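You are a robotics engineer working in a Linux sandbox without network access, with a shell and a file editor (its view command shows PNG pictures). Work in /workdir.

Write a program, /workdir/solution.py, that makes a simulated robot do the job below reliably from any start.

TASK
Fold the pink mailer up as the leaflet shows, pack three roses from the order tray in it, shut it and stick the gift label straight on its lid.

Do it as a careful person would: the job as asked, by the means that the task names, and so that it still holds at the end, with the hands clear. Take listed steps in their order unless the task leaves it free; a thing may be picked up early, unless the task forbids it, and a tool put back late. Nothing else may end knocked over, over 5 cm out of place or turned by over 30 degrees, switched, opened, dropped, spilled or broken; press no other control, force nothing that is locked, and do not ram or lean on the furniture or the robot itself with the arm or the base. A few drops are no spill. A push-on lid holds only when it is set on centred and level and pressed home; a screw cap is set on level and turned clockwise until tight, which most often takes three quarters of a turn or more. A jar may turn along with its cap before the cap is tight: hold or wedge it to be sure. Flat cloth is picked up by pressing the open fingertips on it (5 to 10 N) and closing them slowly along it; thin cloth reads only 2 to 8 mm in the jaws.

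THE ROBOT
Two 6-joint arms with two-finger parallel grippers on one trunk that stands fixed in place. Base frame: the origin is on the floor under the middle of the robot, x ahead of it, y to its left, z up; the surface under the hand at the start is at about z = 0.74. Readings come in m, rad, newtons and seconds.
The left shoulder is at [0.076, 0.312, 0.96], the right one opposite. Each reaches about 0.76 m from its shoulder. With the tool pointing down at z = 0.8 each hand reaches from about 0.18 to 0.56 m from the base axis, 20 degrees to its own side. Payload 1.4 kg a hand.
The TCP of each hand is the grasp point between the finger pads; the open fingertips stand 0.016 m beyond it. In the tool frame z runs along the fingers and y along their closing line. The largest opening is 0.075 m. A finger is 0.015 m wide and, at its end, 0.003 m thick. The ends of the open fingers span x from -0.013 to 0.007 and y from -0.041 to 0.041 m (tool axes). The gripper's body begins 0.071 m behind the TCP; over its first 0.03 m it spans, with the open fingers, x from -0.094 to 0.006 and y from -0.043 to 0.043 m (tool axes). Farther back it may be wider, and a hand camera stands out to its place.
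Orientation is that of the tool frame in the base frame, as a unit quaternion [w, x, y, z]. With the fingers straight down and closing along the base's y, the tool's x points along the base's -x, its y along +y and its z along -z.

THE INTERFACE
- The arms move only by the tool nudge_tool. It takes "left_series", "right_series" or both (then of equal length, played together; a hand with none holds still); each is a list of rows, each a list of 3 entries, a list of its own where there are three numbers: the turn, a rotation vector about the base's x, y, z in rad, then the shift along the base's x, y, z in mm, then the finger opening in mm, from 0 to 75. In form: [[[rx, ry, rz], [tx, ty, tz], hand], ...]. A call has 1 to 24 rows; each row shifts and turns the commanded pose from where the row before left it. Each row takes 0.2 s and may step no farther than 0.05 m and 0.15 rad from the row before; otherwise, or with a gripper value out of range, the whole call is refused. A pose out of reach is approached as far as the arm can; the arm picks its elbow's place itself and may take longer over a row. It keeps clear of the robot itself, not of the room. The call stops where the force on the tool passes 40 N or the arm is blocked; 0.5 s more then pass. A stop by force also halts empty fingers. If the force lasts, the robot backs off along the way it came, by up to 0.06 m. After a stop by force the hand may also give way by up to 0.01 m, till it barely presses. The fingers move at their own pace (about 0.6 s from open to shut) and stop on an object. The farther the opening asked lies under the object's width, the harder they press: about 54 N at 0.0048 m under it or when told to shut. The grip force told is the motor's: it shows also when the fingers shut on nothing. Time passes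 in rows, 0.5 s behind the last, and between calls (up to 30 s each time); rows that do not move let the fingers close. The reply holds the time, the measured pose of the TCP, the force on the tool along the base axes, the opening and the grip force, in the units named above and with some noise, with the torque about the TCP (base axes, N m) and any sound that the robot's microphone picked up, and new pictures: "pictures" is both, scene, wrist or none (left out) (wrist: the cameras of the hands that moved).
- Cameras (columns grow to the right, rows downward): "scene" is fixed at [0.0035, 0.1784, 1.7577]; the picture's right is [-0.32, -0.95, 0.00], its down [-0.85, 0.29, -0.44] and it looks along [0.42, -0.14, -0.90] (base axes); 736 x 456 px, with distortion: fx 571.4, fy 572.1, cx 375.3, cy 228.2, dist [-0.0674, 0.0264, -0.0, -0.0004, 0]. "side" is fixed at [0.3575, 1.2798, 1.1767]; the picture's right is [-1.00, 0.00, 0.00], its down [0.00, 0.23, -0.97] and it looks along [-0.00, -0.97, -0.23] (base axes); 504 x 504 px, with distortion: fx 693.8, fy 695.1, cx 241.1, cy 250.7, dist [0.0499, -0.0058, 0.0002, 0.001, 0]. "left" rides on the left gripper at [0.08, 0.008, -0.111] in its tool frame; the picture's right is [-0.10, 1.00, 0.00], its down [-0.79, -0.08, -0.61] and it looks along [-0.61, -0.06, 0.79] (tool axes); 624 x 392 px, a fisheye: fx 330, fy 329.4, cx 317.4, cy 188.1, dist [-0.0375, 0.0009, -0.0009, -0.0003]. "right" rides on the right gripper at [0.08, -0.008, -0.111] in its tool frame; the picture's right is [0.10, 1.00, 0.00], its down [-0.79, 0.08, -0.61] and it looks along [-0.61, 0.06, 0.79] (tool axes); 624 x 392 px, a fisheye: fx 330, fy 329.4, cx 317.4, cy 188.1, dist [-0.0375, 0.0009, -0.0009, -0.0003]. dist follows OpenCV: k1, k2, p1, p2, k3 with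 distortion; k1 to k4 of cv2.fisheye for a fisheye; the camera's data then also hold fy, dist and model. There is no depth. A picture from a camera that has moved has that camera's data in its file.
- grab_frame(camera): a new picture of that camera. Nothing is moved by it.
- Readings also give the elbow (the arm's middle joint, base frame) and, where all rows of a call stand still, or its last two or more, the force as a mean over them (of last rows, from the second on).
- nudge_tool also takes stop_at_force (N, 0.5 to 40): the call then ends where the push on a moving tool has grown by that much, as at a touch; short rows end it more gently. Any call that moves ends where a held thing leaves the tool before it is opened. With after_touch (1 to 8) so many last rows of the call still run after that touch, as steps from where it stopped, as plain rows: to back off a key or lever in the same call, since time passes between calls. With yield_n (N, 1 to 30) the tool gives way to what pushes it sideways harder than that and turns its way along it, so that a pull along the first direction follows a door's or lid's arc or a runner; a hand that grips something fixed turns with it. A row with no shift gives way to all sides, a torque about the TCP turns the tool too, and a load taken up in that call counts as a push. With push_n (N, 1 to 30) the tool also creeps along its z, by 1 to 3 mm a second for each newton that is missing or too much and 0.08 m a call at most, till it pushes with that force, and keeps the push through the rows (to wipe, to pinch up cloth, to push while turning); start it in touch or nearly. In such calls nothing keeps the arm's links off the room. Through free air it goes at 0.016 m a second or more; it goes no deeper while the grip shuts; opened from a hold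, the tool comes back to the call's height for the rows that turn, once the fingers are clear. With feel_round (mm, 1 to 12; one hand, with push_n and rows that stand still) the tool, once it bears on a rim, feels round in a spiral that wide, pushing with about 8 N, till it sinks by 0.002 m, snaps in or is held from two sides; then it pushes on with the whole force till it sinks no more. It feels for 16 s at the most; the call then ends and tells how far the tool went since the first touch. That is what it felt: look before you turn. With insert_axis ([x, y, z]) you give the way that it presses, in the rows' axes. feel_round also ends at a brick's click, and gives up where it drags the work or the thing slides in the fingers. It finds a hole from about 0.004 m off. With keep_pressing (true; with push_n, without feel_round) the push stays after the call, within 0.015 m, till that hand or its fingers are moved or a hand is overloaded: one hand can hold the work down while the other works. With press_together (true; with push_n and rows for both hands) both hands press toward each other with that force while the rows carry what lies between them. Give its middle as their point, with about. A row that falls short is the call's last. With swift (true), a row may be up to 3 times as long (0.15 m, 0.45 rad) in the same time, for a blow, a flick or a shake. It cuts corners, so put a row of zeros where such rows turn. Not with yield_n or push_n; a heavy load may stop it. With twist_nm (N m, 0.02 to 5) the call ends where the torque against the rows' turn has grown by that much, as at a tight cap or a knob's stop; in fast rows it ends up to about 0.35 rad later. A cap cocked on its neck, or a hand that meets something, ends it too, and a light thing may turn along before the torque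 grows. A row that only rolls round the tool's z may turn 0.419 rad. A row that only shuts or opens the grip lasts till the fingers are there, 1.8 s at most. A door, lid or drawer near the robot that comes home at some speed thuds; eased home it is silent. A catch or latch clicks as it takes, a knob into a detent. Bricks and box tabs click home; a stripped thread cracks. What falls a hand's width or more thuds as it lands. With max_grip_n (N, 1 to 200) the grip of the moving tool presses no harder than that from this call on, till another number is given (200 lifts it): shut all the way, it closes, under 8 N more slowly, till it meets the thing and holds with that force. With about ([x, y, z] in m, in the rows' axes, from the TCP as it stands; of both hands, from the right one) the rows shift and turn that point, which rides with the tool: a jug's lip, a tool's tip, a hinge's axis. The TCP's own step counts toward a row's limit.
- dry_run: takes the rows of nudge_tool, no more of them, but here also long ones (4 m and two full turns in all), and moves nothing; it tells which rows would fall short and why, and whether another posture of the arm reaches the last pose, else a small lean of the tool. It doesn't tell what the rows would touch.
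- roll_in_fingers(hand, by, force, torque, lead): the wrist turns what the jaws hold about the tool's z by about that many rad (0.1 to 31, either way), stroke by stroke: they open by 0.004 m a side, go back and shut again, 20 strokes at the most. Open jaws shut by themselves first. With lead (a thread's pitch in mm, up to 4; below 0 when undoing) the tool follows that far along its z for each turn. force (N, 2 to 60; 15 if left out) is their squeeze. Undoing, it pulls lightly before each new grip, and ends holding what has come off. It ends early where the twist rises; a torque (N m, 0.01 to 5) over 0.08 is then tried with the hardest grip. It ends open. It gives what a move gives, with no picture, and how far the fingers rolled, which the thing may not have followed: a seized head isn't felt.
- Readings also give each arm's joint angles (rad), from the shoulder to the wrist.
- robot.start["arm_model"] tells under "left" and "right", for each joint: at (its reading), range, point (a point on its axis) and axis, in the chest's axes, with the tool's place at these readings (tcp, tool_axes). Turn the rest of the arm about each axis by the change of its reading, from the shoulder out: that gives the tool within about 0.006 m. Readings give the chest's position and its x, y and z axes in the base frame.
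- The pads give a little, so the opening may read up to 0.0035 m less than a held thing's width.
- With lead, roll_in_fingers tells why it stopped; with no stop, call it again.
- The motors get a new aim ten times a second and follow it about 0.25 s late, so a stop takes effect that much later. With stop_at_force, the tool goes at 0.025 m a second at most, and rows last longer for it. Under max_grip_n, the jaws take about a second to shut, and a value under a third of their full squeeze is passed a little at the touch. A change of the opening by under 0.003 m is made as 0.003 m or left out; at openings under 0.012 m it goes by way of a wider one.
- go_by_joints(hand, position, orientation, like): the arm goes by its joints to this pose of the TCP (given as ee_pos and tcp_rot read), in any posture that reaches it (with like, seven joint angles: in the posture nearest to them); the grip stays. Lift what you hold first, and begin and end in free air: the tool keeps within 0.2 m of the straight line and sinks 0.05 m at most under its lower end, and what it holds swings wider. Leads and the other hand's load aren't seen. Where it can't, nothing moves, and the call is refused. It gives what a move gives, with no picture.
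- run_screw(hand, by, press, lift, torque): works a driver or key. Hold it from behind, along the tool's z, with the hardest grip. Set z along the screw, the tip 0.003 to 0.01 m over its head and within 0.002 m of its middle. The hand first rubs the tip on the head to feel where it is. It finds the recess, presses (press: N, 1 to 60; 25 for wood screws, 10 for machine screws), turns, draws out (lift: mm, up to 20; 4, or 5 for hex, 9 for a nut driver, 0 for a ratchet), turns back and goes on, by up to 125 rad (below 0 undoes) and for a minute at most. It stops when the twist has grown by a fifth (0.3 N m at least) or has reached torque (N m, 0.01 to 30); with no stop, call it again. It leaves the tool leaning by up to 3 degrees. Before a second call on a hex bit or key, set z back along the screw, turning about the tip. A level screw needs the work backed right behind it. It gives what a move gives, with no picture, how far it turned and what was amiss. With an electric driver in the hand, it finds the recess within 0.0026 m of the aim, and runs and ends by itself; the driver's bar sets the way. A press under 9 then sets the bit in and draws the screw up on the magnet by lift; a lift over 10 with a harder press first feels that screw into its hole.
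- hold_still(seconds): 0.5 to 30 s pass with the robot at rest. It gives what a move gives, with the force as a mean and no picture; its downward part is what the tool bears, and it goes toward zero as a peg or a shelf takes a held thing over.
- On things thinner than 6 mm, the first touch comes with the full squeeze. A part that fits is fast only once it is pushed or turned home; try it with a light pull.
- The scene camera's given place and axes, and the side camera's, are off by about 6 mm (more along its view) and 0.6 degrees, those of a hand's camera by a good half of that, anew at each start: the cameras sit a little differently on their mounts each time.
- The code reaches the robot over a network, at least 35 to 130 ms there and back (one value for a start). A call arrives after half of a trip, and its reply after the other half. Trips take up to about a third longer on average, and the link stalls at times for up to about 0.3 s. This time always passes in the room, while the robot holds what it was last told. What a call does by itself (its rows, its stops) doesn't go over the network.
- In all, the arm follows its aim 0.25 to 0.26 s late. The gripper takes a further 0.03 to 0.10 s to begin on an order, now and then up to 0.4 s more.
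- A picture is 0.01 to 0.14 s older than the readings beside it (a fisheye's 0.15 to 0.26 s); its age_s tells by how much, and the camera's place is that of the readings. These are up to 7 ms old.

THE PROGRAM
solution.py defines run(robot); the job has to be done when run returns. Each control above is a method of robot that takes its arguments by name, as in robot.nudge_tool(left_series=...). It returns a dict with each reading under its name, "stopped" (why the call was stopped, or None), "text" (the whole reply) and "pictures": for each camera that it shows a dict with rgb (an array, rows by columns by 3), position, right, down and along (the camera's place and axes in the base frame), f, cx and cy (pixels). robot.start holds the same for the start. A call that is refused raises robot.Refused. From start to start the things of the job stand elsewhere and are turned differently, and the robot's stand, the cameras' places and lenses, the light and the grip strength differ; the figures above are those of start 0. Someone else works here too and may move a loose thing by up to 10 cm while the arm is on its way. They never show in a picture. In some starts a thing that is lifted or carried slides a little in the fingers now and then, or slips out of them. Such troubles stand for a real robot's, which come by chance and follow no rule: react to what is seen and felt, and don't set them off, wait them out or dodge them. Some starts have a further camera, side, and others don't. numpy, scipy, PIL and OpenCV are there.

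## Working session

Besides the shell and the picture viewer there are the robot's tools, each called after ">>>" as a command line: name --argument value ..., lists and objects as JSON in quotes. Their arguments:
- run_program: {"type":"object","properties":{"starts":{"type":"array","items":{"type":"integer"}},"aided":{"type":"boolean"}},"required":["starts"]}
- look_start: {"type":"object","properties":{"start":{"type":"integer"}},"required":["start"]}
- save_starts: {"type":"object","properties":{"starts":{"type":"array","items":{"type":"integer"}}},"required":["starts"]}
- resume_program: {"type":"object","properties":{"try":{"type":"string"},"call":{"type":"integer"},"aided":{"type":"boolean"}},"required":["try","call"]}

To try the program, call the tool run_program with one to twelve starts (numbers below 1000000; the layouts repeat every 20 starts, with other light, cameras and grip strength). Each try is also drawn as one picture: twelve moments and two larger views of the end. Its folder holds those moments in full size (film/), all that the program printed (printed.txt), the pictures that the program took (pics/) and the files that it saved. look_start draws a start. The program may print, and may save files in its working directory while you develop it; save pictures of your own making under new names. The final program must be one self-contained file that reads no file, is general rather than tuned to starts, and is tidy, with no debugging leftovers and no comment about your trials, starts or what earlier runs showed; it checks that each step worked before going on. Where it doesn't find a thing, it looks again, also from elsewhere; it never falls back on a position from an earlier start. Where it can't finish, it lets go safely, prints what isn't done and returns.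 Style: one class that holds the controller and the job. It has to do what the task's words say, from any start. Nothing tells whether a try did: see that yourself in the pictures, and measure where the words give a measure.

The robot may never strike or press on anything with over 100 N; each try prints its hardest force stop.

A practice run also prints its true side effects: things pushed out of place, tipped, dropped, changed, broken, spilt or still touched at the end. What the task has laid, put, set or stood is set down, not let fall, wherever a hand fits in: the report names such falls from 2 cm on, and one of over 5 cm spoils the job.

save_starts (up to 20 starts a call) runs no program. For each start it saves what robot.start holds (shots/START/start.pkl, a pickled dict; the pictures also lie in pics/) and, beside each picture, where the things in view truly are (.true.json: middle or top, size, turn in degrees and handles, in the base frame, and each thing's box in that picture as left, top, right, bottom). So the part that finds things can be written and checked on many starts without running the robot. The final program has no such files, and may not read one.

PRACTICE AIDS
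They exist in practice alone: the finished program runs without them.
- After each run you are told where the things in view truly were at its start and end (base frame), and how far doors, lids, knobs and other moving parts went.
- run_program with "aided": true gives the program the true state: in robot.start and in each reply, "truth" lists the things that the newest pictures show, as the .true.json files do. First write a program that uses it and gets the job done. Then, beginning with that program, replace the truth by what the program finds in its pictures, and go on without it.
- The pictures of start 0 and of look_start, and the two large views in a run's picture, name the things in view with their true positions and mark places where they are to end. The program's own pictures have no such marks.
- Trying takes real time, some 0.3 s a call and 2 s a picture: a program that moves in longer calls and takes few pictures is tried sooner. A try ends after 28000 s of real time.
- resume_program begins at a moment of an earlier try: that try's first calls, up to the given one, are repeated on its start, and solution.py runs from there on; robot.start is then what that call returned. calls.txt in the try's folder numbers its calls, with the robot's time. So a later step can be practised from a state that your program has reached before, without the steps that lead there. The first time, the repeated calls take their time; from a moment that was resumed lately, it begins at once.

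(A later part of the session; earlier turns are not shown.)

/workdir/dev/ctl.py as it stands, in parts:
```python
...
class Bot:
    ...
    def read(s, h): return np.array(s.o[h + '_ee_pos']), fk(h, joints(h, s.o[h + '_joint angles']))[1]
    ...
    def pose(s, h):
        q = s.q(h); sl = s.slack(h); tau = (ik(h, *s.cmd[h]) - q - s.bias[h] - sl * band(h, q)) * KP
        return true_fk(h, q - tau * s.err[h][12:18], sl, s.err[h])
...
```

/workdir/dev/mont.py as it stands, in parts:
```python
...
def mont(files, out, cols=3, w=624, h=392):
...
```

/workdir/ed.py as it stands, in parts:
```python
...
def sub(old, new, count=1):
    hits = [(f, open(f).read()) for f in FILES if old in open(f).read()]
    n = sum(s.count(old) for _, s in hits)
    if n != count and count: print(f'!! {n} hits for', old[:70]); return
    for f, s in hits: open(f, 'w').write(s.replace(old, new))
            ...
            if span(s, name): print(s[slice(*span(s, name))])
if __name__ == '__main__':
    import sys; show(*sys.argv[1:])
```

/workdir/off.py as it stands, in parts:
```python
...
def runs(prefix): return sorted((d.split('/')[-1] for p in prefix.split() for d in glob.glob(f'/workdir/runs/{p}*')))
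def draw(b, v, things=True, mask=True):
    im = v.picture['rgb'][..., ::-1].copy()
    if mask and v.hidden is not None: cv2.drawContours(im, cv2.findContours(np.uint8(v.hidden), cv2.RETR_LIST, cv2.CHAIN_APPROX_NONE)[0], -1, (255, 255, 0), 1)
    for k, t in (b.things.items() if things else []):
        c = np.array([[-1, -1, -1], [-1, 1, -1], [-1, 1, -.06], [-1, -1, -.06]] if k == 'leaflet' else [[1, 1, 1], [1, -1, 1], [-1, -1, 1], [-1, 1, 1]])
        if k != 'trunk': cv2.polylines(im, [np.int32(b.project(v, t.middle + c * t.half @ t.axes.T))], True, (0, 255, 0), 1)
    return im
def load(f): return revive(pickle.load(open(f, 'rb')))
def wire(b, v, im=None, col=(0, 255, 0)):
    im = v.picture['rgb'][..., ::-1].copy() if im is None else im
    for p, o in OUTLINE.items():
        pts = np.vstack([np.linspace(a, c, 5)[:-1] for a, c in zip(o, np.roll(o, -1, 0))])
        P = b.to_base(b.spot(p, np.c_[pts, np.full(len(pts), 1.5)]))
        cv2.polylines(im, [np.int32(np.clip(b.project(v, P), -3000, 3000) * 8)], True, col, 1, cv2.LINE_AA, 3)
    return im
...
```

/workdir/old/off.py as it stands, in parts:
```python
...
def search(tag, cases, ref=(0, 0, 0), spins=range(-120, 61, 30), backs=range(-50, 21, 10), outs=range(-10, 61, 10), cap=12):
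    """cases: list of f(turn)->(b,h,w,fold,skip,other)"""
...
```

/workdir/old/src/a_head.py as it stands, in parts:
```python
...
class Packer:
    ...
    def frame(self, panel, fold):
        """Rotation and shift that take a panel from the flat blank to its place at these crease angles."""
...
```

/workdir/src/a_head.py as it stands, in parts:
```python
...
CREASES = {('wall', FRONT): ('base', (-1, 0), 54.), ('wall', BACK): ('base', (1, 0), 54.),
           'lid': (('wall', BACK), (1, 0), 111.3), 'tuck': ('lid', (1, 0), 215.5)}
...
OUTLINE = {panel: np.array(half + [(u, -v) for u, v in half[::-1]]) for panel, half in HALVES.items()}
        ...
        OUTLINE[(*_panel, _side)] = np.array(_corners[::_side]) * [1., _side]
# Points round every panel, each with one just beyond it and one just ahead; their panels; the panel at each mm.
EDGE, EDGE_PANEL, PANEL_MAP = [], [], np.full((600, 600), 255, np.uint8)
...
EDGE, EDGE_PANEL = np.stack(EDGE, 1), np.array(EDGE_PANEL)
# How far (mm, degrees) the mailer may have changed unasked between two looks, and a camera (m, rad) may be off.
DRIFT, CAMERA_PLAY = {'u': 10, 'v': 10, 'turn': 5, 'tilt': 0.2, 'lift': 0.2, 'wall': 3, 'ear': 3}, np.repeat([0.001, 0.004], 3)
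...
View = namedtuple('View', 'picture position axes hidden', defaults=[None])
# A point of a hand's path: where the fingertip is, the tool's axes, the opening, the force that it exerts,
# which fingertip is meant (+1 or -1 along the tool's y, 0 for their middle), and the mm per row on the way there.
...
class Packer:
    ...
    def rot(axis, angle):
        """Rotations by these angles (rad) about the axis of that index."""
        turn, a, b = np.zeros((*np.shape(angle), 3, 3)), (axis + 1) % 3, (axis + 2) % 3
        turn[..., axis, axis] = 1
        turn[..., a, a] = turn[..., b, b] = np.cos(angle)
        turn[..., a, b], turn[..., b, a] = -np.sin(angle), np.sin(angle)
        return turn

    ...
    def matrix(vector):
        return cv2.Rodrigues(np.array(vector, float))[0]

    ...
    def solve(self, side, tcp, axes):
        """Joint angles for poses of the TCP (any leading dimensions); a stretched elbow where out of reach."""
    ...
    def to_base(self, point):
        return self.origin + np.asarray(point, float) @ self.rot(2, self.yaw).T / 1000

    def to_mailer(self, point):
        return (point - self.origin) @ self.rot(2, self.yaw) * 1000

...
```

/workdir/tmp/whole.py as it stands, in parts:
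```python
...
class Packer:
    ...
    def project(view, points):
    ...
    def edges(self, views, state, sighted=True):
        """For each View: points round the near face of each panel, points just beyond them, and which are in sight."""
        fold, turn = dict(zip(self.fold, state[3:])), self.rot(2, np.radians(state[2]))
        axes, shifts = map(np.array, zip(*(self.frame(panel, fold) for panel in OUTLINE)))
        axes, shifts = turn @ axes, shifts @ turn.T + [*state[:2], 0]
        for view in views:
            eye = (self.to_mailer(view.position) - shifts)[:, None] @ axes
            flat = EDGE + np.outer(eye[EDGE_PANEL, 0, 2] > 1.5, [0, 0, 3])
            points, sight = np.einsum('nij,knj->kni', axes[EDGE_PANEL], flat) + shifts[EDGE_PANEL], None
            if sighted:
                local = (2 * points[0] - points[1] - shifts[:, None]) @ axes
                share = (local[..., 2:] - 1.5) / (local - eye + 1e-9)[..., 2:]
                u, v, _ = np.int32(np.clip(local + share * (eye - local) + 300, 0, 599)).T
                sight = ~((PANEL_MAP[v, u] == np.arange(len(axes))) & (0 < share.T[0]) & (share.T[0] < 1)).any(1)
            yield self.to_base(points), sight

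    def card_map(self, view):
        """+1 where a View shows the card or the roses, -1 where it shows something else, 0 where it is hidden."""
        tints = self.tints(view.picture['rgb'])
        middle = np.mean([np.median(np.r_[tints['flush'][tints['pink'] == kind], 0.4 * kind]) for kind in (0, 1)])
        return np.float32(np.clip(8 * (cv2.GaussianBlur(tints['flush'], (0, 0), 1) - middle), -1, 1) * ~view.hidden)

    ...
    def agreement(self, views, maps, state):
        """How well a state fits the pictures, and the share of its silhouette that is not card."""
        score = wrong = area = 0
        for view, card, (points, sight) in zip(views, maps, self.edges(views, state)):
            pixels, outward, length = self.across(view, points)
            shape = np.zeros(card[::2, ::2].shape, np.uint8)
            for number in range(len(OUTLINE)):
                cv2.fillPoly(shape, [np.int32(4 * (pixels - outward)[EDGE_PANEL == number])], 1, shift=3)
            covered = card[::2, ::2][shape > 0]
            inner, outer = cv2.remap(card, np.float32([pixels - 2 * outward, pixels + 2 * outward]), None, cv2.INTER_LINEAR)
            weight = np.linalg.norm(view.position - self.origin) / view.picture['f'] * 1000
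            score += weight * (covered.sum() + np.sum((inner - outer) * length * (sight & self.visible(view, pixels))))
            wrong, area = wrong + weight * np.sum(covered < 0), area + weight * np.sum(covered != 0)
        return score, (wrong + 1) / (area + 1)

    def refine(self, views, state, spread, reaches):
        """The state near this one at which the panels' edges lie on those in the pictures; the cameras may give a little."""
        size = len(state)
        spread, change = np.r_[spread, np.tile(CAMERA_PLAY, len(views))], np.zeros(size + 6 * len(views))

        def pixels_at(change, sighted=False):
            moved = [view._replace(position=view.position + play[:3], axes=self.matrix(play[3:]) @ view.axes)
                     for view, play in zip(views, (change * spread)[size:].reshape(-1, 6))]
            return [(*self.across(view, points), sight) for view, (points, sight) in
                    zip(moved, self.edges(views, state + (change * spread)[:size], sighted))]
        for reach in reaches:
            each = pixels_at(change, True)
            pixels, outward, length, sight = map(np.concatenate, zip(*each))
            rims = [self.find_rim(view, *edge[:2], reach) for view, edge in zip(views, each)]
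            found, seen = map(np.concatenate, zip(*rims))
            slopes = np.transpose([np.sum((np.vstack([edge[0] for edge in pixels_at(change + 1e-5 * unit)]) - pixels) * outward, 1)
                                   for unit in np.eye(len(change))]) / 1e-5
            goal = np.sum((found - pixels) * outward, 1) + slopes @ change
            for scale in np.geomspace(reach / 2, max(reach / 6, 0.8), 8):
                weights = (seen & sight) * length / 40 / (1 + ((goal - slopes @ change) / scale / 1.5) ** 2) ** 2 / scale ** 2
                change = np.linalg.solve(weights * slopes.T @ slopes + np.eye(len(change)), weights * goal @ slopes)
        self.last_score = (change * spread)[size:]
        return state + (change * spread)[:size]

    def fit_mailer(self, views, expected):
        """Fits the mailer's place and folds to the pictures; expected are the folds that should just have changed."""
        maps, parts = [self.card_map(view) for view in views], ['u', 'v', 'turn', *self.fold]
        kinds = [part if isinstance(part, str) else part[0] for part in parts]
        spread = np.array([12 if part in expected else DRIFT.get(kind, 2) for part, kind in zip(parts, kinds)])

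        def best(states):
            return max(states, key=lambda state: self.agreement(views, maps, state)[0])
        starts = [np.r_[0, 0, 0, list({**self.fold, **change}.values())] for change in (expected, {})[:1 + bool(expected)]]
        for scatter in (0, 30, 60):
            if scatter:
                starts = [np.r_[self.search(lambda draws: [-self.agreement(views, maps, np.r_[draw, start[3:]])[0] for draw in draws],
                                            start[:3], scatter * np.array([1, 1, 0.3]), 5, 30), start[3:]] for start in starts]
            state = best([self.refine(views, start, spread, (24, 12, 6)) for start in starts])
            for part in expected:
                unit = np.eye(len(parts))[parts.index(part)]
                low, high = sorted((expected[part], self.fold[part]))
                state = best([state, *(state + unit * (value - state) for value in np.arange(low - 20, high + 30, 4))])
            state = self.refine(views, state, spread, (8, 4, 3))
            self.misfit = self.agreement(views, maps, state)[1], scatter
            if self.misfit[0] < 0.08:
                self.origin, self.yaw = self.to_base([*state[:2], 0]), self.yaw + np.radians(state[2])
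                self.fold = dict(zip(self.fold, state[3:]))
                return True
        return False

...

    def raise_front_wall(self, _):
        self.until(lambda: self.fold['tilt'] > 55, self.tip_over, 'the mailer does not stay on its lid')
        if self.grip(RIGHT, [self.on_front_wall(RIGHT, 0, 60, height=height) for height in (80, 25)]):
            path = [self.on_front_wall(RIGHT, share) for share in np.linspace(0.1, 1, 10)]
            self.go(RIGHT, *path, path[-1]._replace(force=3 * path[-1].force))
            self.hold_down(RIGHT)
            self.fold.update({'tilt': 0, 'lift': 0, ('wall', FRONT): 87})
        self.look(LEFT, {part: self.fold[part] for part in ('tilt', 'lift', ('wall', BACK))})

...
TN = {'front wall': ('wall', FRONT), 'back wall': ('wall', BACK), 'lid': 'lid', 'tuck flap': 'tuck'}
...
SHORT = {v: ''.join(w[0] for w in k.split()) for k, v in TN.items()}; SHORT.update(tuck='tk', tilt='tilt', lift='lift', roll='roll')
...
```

View /workdir/tmp/a.png

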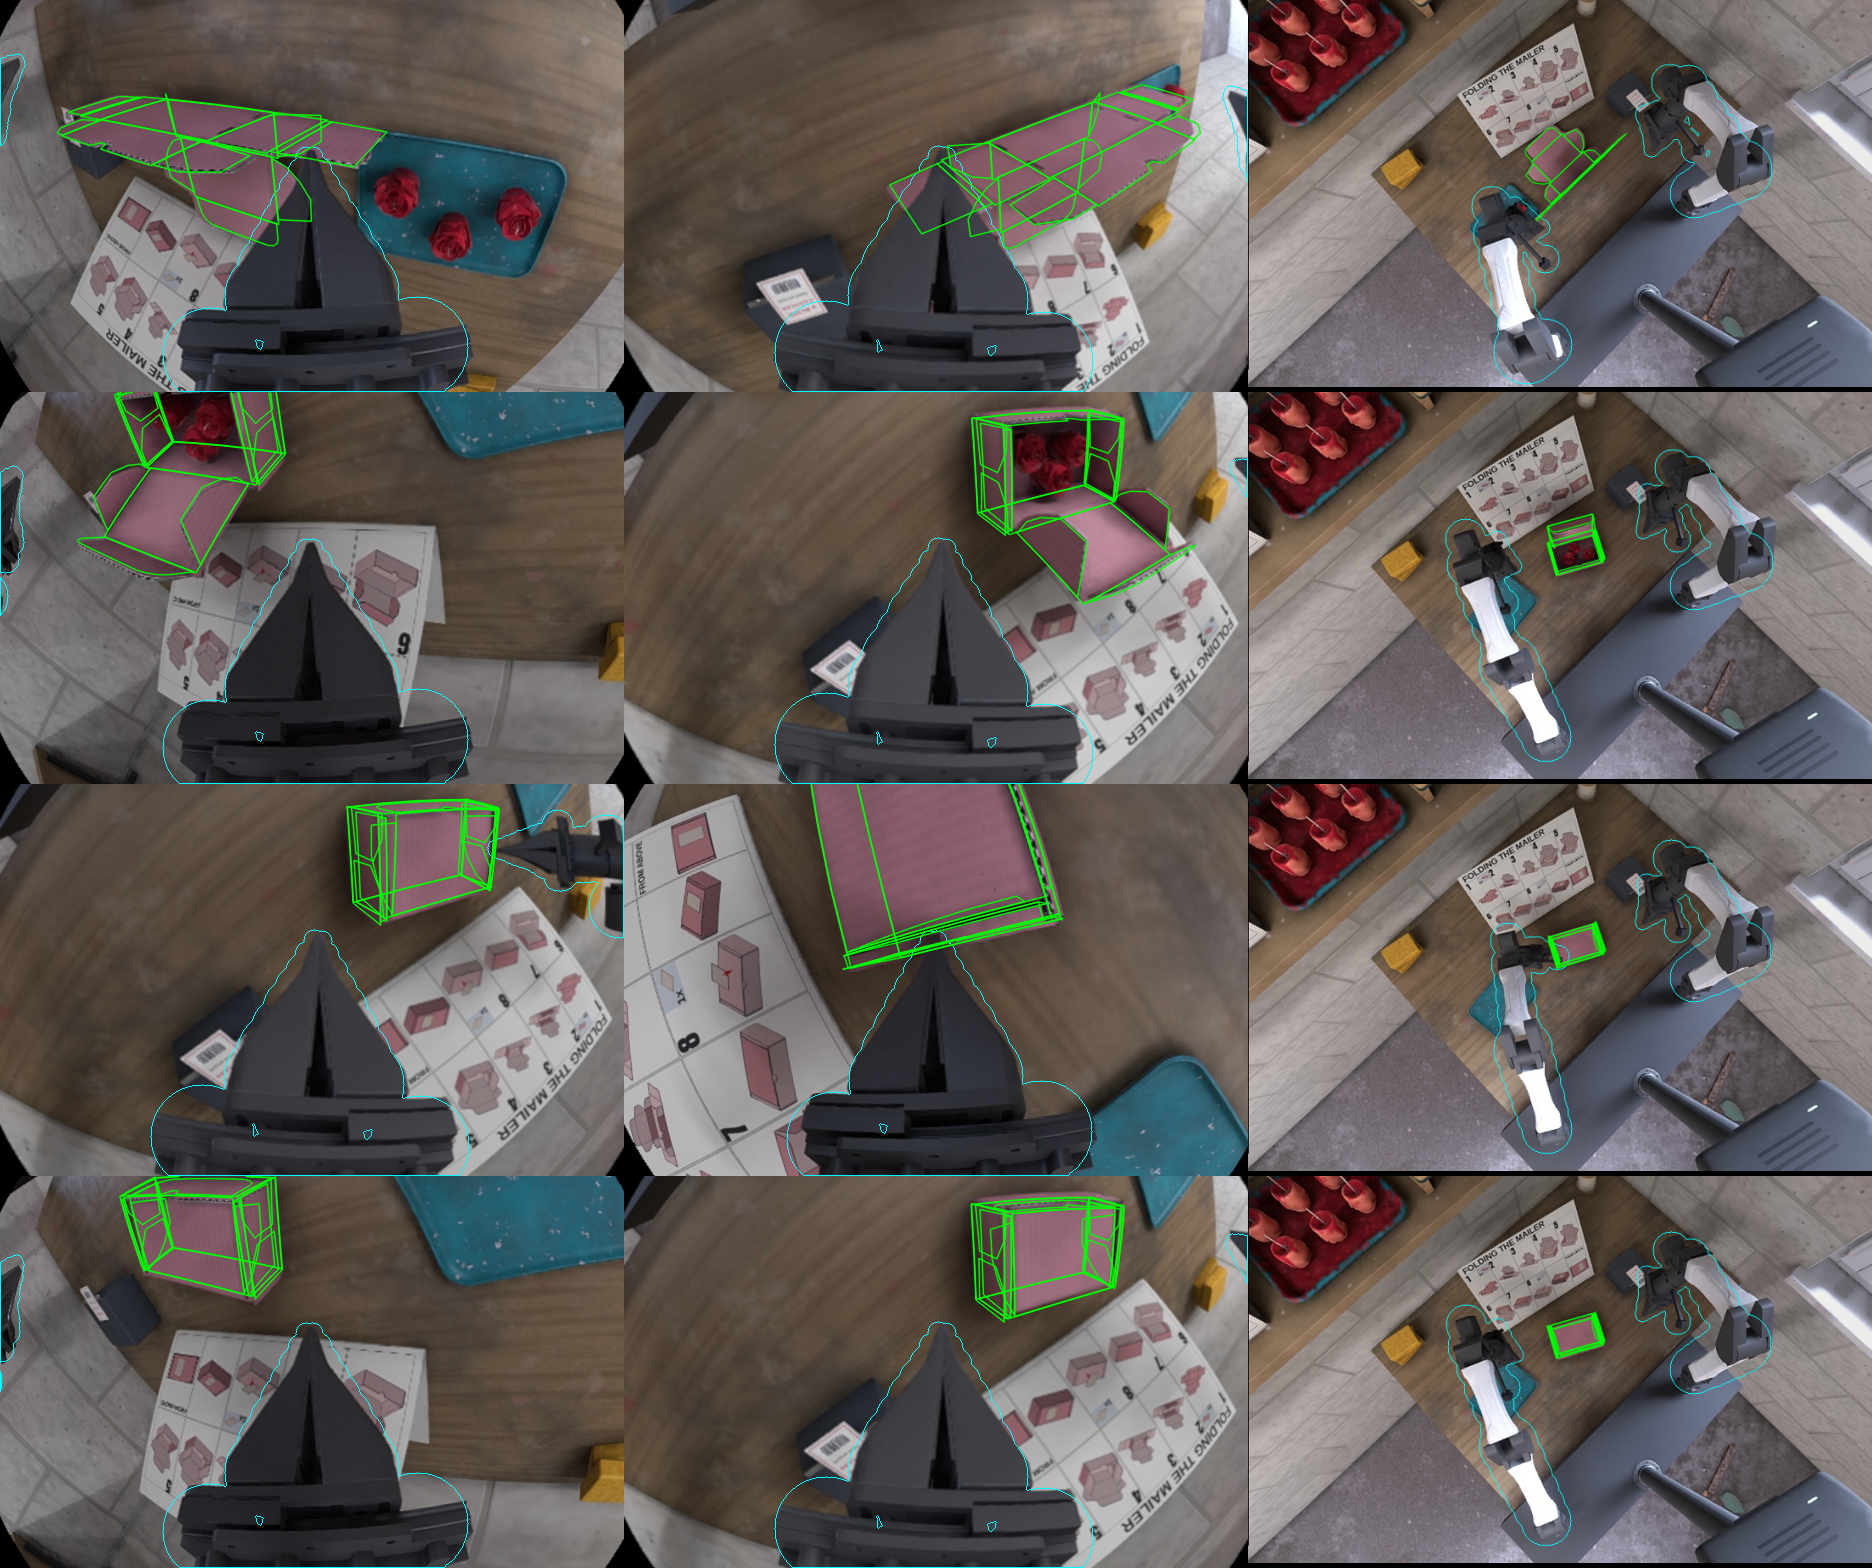

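```bash
cd /workdir && cat > src/d_fit.py <<'E'

    # ------------------------------------------------------------------ seeing how the mailer is folded
    # A state lists the mailer's shift (u, v) and turn from where it is thought to be, and then the values of self.fold.

    def edges(self, views, state, sighted=True):
        """Yields the Edges of the panels' near faces in each View."""
        fold, turn = dict(zip(self.fold, state[3:])), self.rot(2, np.radians(state[2]))
        axes, shifts = map(np.array, zip(*(self.frame(panel, fold) for panel in OUTLINE)))
        axes, shifts = turn @ axes, shifts @ turn.T + [*state[:2], 0]
        for view in views:
            eye = (self.to_mailer(view.position) - shifts)[:, None] @ axes
            flat = EDGE + np.outer(eye[EDGE_PANEL, 0, 2] > 1.5, [0, 0, 3])
            points = np.einsum('nij,knj->kni', axes[EDGE_PANEL], flat) + shifts[EDGE_PANEL]
            pixels, within, ahead = self.project(view, self.to_base(points))
            outward = (ahead - pixels)[:, ::-1] * [1, -1]
            length = np.linalg.norm(outward, axis=1) + 1e-9
            outward *= (np.sign(np.sum(outward * (pixels - within), 1)) / length)[:, None]
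            length, shape = np.minimum(5 * length, 12), np.zeros(view.hidden.shape, np.uint8)
            if sighted:
                local = (points[1] - shifts[:, None]) @ axes
                share = (local[..., 2] - 1.5) / (local - eye + 1e-9)[..., 2]
                u, v, _ = np.int32(np.clip(local + share[..., None] * (eye - local) + 300, 0, 599)).T
                length *= ~((PANEL_MAP[v, u] == np.arange(len(axes))) & (np.abs(share.T - 0.5) < 0.5)).any(1)
                for number in range(len(axes)):
                    cv2.fillPoly(shape, [np.int32(8 * pixels - 4 * outward)[EDGE_PANEL == number]], 1, shift=3)
            yield Edges(pixels, outward, length, shape)

    def card_map(self, view):
        """+1 where a View shows the card or the roses, -1 where it shows something else, 0 where it is hidden."""
        tints = self.tints(view.picture['rgb'])
        middle = np.mean([np.median(np.r_[tints['flush'][tints['pink'] == kind], 0.4 * kind]) for kind in (0, 1)])
        return np.float32(np.clip(8 * (cv2.GaussianBlur(tints['flush'], (0, 0), 0.8) - middle), -1, 1) * ~view.hidden)

    @staticmethod
    def profiles(image, edges, offsets):
        lines = edges.pixels[:, None] + edges.outward[:, None] * np.reshape(offsets, (-1, 1))
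        return cv2.remap(image, np.float32(lines), None, cv2.INTER_LINEAR)

    def agreement(self, views, cards, state):
        """How well a state fits the pictures, and the share of its silhouette that is not card."""
        total = 0
        for view, card, edges in zip(views, cards, self.edges(views, state)):
            covered, contrast = card[edges.shape > 0], edges.length @ self.profiles(card, edges, (-2, 2)) @ (1, -1)
            total += (np.array([covered.sum() + 4 * contrast, np.sum(covered < 0), np.sum(covered != 0)])
                      * np.linalg.norm(view.position - self.origin) / view.picture['f'])
        return total[0], (total[1] + 0.01) / (total[2] + 0.01)

    def find_edges(self, card, edges, reach):
        """How far out each edge is found in a picture, and the length of edge for which that counts."""
        bare = ~self.profiles(edges.shape, edges, (3, 7)).any(1)
        sums = np.cumsum(self.profiles(card, edges, np.arange(-reach - 2, reach + 8.1, 0.5) - 0.25), 1)
        inside, here, near, far = sums[:, :-20], sums[:, 4:-16], sums[:, 8:-12], sums[:, 20:]
        drop = (here - inside) / 4 - np.where(bare[:, None], (far - here) / 24 + (near - here) / 12, (near - here) / 4)
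        offsets = np.arange(-reach, reach + 0.1, 0.5)
        seen = (drop.max(1) > 1.05) & (bare | EDGE_CUT & (reach < 10))
        return offsets[np.argmax(drop * (drop > 1.05) * (1 - 0.2 * np.abs(offsets) / reach), 1)], seen * edges.length

    def refine(self, views, cards, state, spread, reaches):
        """The state near this one at which the panels' edges lie on those in the pictures; the cameras may give a little."""
        size = len(state)
        spread, change = np.r_[spread, np.tile(CAMERA_PLAY, len(views))], np.zeros(size + 6 * len(views))

        def edges_at(change, sighted=False):
            moved = [view._replace(position=view.position + play[:3], axes=self.matrix(play[3:]) @ view.axes)
                     for view, play in zip(views, (change * spread)[size:].reshape(-1, 6))]
            return list(self.edges(moved, state + (change * spread)[:size], sighted))
        for reach in reaches:
            each = edges_at(change, True)
            goal, length = np.hstack([self.find_edges(card, edges, reach) for card, edges in zip(cards, each)])
            slopes = 1e5 * np.array([np.hstack([np.sum((new.pixels - old.pixels) * old.outward, 1) for old, new in
                                                zip(each, edges_at(change + step))]) for step in 1e-5 * np.eye(len(change))])
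            goal += change @ slopes
            for scale in np.geomspace(reach / 2, max(reach / 6, 0.8), 8):
                weights = length / 20 / (scale + (goal - change @ slopes) ** 2 / scale / 3) ** 2
                change = np.linalg.solve(weights * slopes @ slopes.T + np.eye(len(change)), weights * slopes @ goal)
        self.last_score = (change * spread)[size:]
        return state + (change * spread)[:size]

    def fit_mailer(self, views, expected):
        """Fits the mailer's place and folds to the pictures; expected are the folds that should just have changed."""
        cards, parts = [self.card_map(view) for view in views], ['u', 'v', 'turn', *self.fold]
        kinds = [part if isinstance(part, str) else part[0] for part in parts]
        spread = np.array([12 if part in expected else DRIFT.get(kind, 2) for part, kind in zip(parts, kinds)])

        def best(states):
            return max(states, key=lambda state: self.agreement(views, cards, state)[0])
        starts = [np.r_[0, 0, 0, list({**self.fold, **change}.values())] for change in (expected, {})[:1 + bool(expected)]]
        for scatter in (0, 30, 60):
            if scatter:
                starts = [np.r_[self.search(lambda draws: [-self.agreement(views, cards, np.r_[draw, start[3:]])[0] for draw in draws],
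                                            start[:3], scatter * np.array([1, 1, 0.3]), 5, 30), start[3:]] for start in starts]
            state = best([self.refine(views, cards, start, spread, (24, 12, 6)) for start in starts])
            for part in expected:
                unit = np.eye(len(parts))[parts.index(part)]
                low, high = sorted((expected[part], self.fold[part]))
                state = best([state, *(state + unit * (value - state) for value in np.arange(low - 20, high + 30, 4))])
            state = self.refine(views, cards, state, spread, (8, 4))
            self.misfit = self.agreement(views, cards, state)[1], scatter
            if self.misfit[0] < 0.08:
                self.origin, self.yaw = self.to_base([*state[:2], 0]), self.yaw + np.radians(state[2])
                self.fold = dict(zip(self.fold, state[3:]))
                return True
        return False
E
python3 - <<'E'
from ed import *
import re
s = open('src/a_head.py').read()
a = s.index('# Points round every panel'); z = s.index('# How far (mm, degrees) the mailer may')
s = s[:a] + '''# Points round every panel, each with one just within it and one just ahead; their panels; whether the card is cut there.
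_points, PANEL_MAP = [], np.full((600, 600), 255, np.uint8)
for _number, _corners in enumerate(OUTLINE.values()):
    cv2.fillPoly(PANEL_MAP, [np.int32(_corners + 300)], _number)
    for _ends in np.stack([_corners, np.roll(_corners, -1, 0)], 1):
        _length = np.linalg.norm(_ends[1] - _ends[0])
        _u, _v = (_ends[1] - _ends[0]) / _length
        _cut = not any(np.allclose(_ends @ way, distance) for _, way, distance in CREASES.values())
        for _point in np.linspace(*_ends, 2 * round(_length / 5) + 1)[1::2] + (0 if _cut else (-_v, _u)):
            _points.append((np.r_[_point, 0] + [(0, 0, 0), (2 * _v, -2 * _u, 0), (_u, _v, 0)], _number, _cut))
EDGE, EDGE_PANEL, EDGE_CUT = (np.stack(column, np.ndim(column[0]) // 2) for column in zip(*_points))
''' + s[z:]
open('src/a_head.py', 'w').write(s)
sub("""# A point of a hand's path""", """# Points on the panels' edges in a picture, the way out of the panel, the length in sight at each; the silhouette.
Edges = namedtuple('Edges', 'pixels outward length shape')
# A point of a hand's path""")
E
cat > tmp/ev.py <<'E'
"""ev.py RUN... : runs the estimator on recorded looks, chained; ev.py -v LOOK... draws"""
import os; os.environ['OMP_NUM_THREADS'] = os.environ['OPENBLAS_NUM_THREADS'] = '1'
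from off import *
from multiprocessing import Pool
cv2.setNumThreads(1)
def one(f, prev=None):
    b, m = load(f)
    if prev and not m.get('own'):
        est, old = prev
        for k in b.fold:
            if k in m['changed'] and m['changed'][k] == old.get(k): m['changed'][k] = est[k]
            if k in m['changed'] and m['who'] != 'raise_front_wall' or b.fold[k] == old.get(k): b.fold[k] = est[k]
    t = time.time(); ok = b.fit_mailer(m['views'], m['changed']); t = time.time() - t
    fresh = {TN[x['name'][12:]] for x in b.last_truth if x['name'][12:] in TN}
    err = {SHORT[k]: b.fold[k] - v for k, v in b.true.items() if v < 120}
    if hasattr(b, 'pose'): err.update(zip(('u', 'v', 'yaw'), -np.r_[b.to_mailer(b.pose[0])[:2], np.degrees(b.pose[1] - b.yaw)]))
    return dict(f=f[7:-4], who=m['who'], ok=ok, t=t, err=err, prev=prev, misfit=b.misfit, cam=b.last_score, changed=[SHORT[k] for k in m['changed']], true={SHORT[k]: v for k, v in b.true.items()}, fresh={SHORT[k] for k in fresh}), b, m
def job(run):
    R, prev = [], None
    for f in sorted(glob.glob(f'tmp/ds/{run}_*')):
        r, b, m = one(f, prev); prev = dict(b.fold), dict(b.true); R.append(r)
    return R
def line(r, lim=2.5): return f"{r['f'].replace('_start', 's')} {r['ok']:d} {r['misfit'][0]:.2f}/{r['misfit'][1]} " + ' '.join(f"{k}{'*' * (k in r['changed'])}{'?' * (k in r['true'] and k not in r['fresh'])}={r['true'].get(k, 0):.0f}{e:+.0f}" for k, e in r['err'].items() if abs(e) > lim)
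if __name__ == '__main__':
    if sys.argv[1] == '-v':
        ims = []; P = {r['f']: r['prev'] for r in pickle.load(open('tmp/ev.pkl', 'rb'))}
        for f in [f for p in sys.argv[2:] for f in sorted(glob.glob(f'tmp/ds/{p.replace("s", "_start", 1)}*'))]:
            r, b, m = one(f, P.get(f[7:-4])); print(line(r), r['cam'] * 1000); ims += [wire(b, v, draw(b, v, False)) for v in m['views']]
        mont(ims, 'tmp/a.png', 3, 624, 392)
    else:
        R = sum(Pool(2).map(job, runs(' '.join(sys.argv[1:])), 1), []); pickle.dump(R, open('tmp/ev.pkl', 'wb'))
        for r in R:
            if not r['ok'] or r['misfit'][1] or max([0] + [abs(e) / (4 if k in ('u', 'v', 'yaw', 'bw') else 6 if k in r['changed'] else 12) for k, e in r['err'].items()]) > float(os.environ.get('K', 1)): print(line(r, 3.5))
        print(*(f"{k}={'/'.join(map(str, np.percentile([r['err'][k] for r in R if k in r['err']], [5, 50, 95]).round(1)))}" for k in sorted({k for r in R for k in r['err']})), 'time', np.mean([r['t'] for r in R]), 'misfit', 100 * np.percentile([r['misfit'][0] for r in R], [50, 90, 99]))
E
./py tmp/ev.py 078_start7 078_start2
```

```text
078s2_208_tip_over 1 0.01/0 fw=0-4 rbe?=-35-5 lbe?=-18-16 v=0-4
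078s2_221_raise_front_wall 1 0.01/0 rbe=-19-20 lbe?=-18-15
078s2_231_make_room 1 0.01/0 rbe=-19-19 lbe?=-18-14
078s2_241_fold_ear 1 0.01/0 rbe=-19-18 lbe*?=82-4
078s2_251_fold_ear 1 0.01/0 lfe*=96-5 rbe=-19-17 rlw=0+4 lbe?=82-5
078s2_260_nudge_back_wall 1 0.01/0 lfe=96-4 rbe=-19-14 rlw=0+4 lbe?=82-4
078s2_356_roll_side_wall 1 0.03/0 rfe?=90+14 riw*?=99+10 lfe=90+7 rbe?=90-8 lwt=83-4 tk?=1+4
078s7_206_tip_over 1 0.03/0 rbe?=-32-8 lbe=-10-16 lfe=0+4 v=0-4
078s7_218_raise_front_wall 1 0.01/0 rbe=-19-21 lbe?=-10-9
078s7_228_make_room 1 0.01/0 rbe=-19-21 lbe?=-10-7
078s7_239_fold_ear 1 0.01/0 rbe=-19-21 lbe*?=82-4
078s7_249_fold_ear 1 0.01/0 rbe=-19-20 lbe?=82-4 lfe*=96-8
078s7_258_nudge_back_wall 1 0.01/0 rbe=-19-19 lbe?=82-4 lfe=96-8
078s7_281_roll_side_wall 1 0.01/0 rbe=-19-18 lbe?=90-10 liw*?=98+5 lwt*?=81+5
078s7_287_lock_side 1 0.01/0 rbe=-19-18
078s7_297_make_room 1 0.01/0 rbe=-19-17
078s7_308_hand_over 1 0.03/0 rbe?=-19-16 lfe=90+5
078s7_319_make_room 1 0.02/0 rbe?=-19-14 lfe=90+5
078s7_358_roll_side_wall 1 0.03/0 rbe?=90-8 rfe?=90+11 riw*?=99+9 lfe=90+4
078s7_598_shut_mailer 1 0.03/0 rfe=90+4 lfe=90+5 u=0+6
078s7_635_shut_mailer 1 0.05/0 rfe=90+4 lfe=90+4 tk?=88-5 u=0+8
bw=-1.3/0.7/1.9 fw=-1.5/-0.5/0.8 l=-2.8/-0.9/1.6 lbe=-10.9/0.5/2.9 lfe=-2.7/4.5/7.3 lift=-1.6/-1.3/-0.1 liw=-0.3/0.9/3.9 llw=-1.3/0.2/2.8 low=-2.1/-0.0/1.3 lwt=-3.5/-0.2/2.0 rbe=-19.6/0.3/0.8 rfe=-1.6/0.5/5.2 riw=-1.4/-0.4/1.9 rlw=-0.4/0.7/3.4 row=-1.5/0.2/1.7 rwt=-2.9/0.1/1.9 tilt=-1.1/0.1/0.4 tk=-2.8/2.2/4.3 u=-1.5/-0.1/1.2 v=-3.0/-0.8/0.8 yaw=-0.4/-0.1/0.4 time 0.6765337354996626 misfit [2.1 3.2 5.6]
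```

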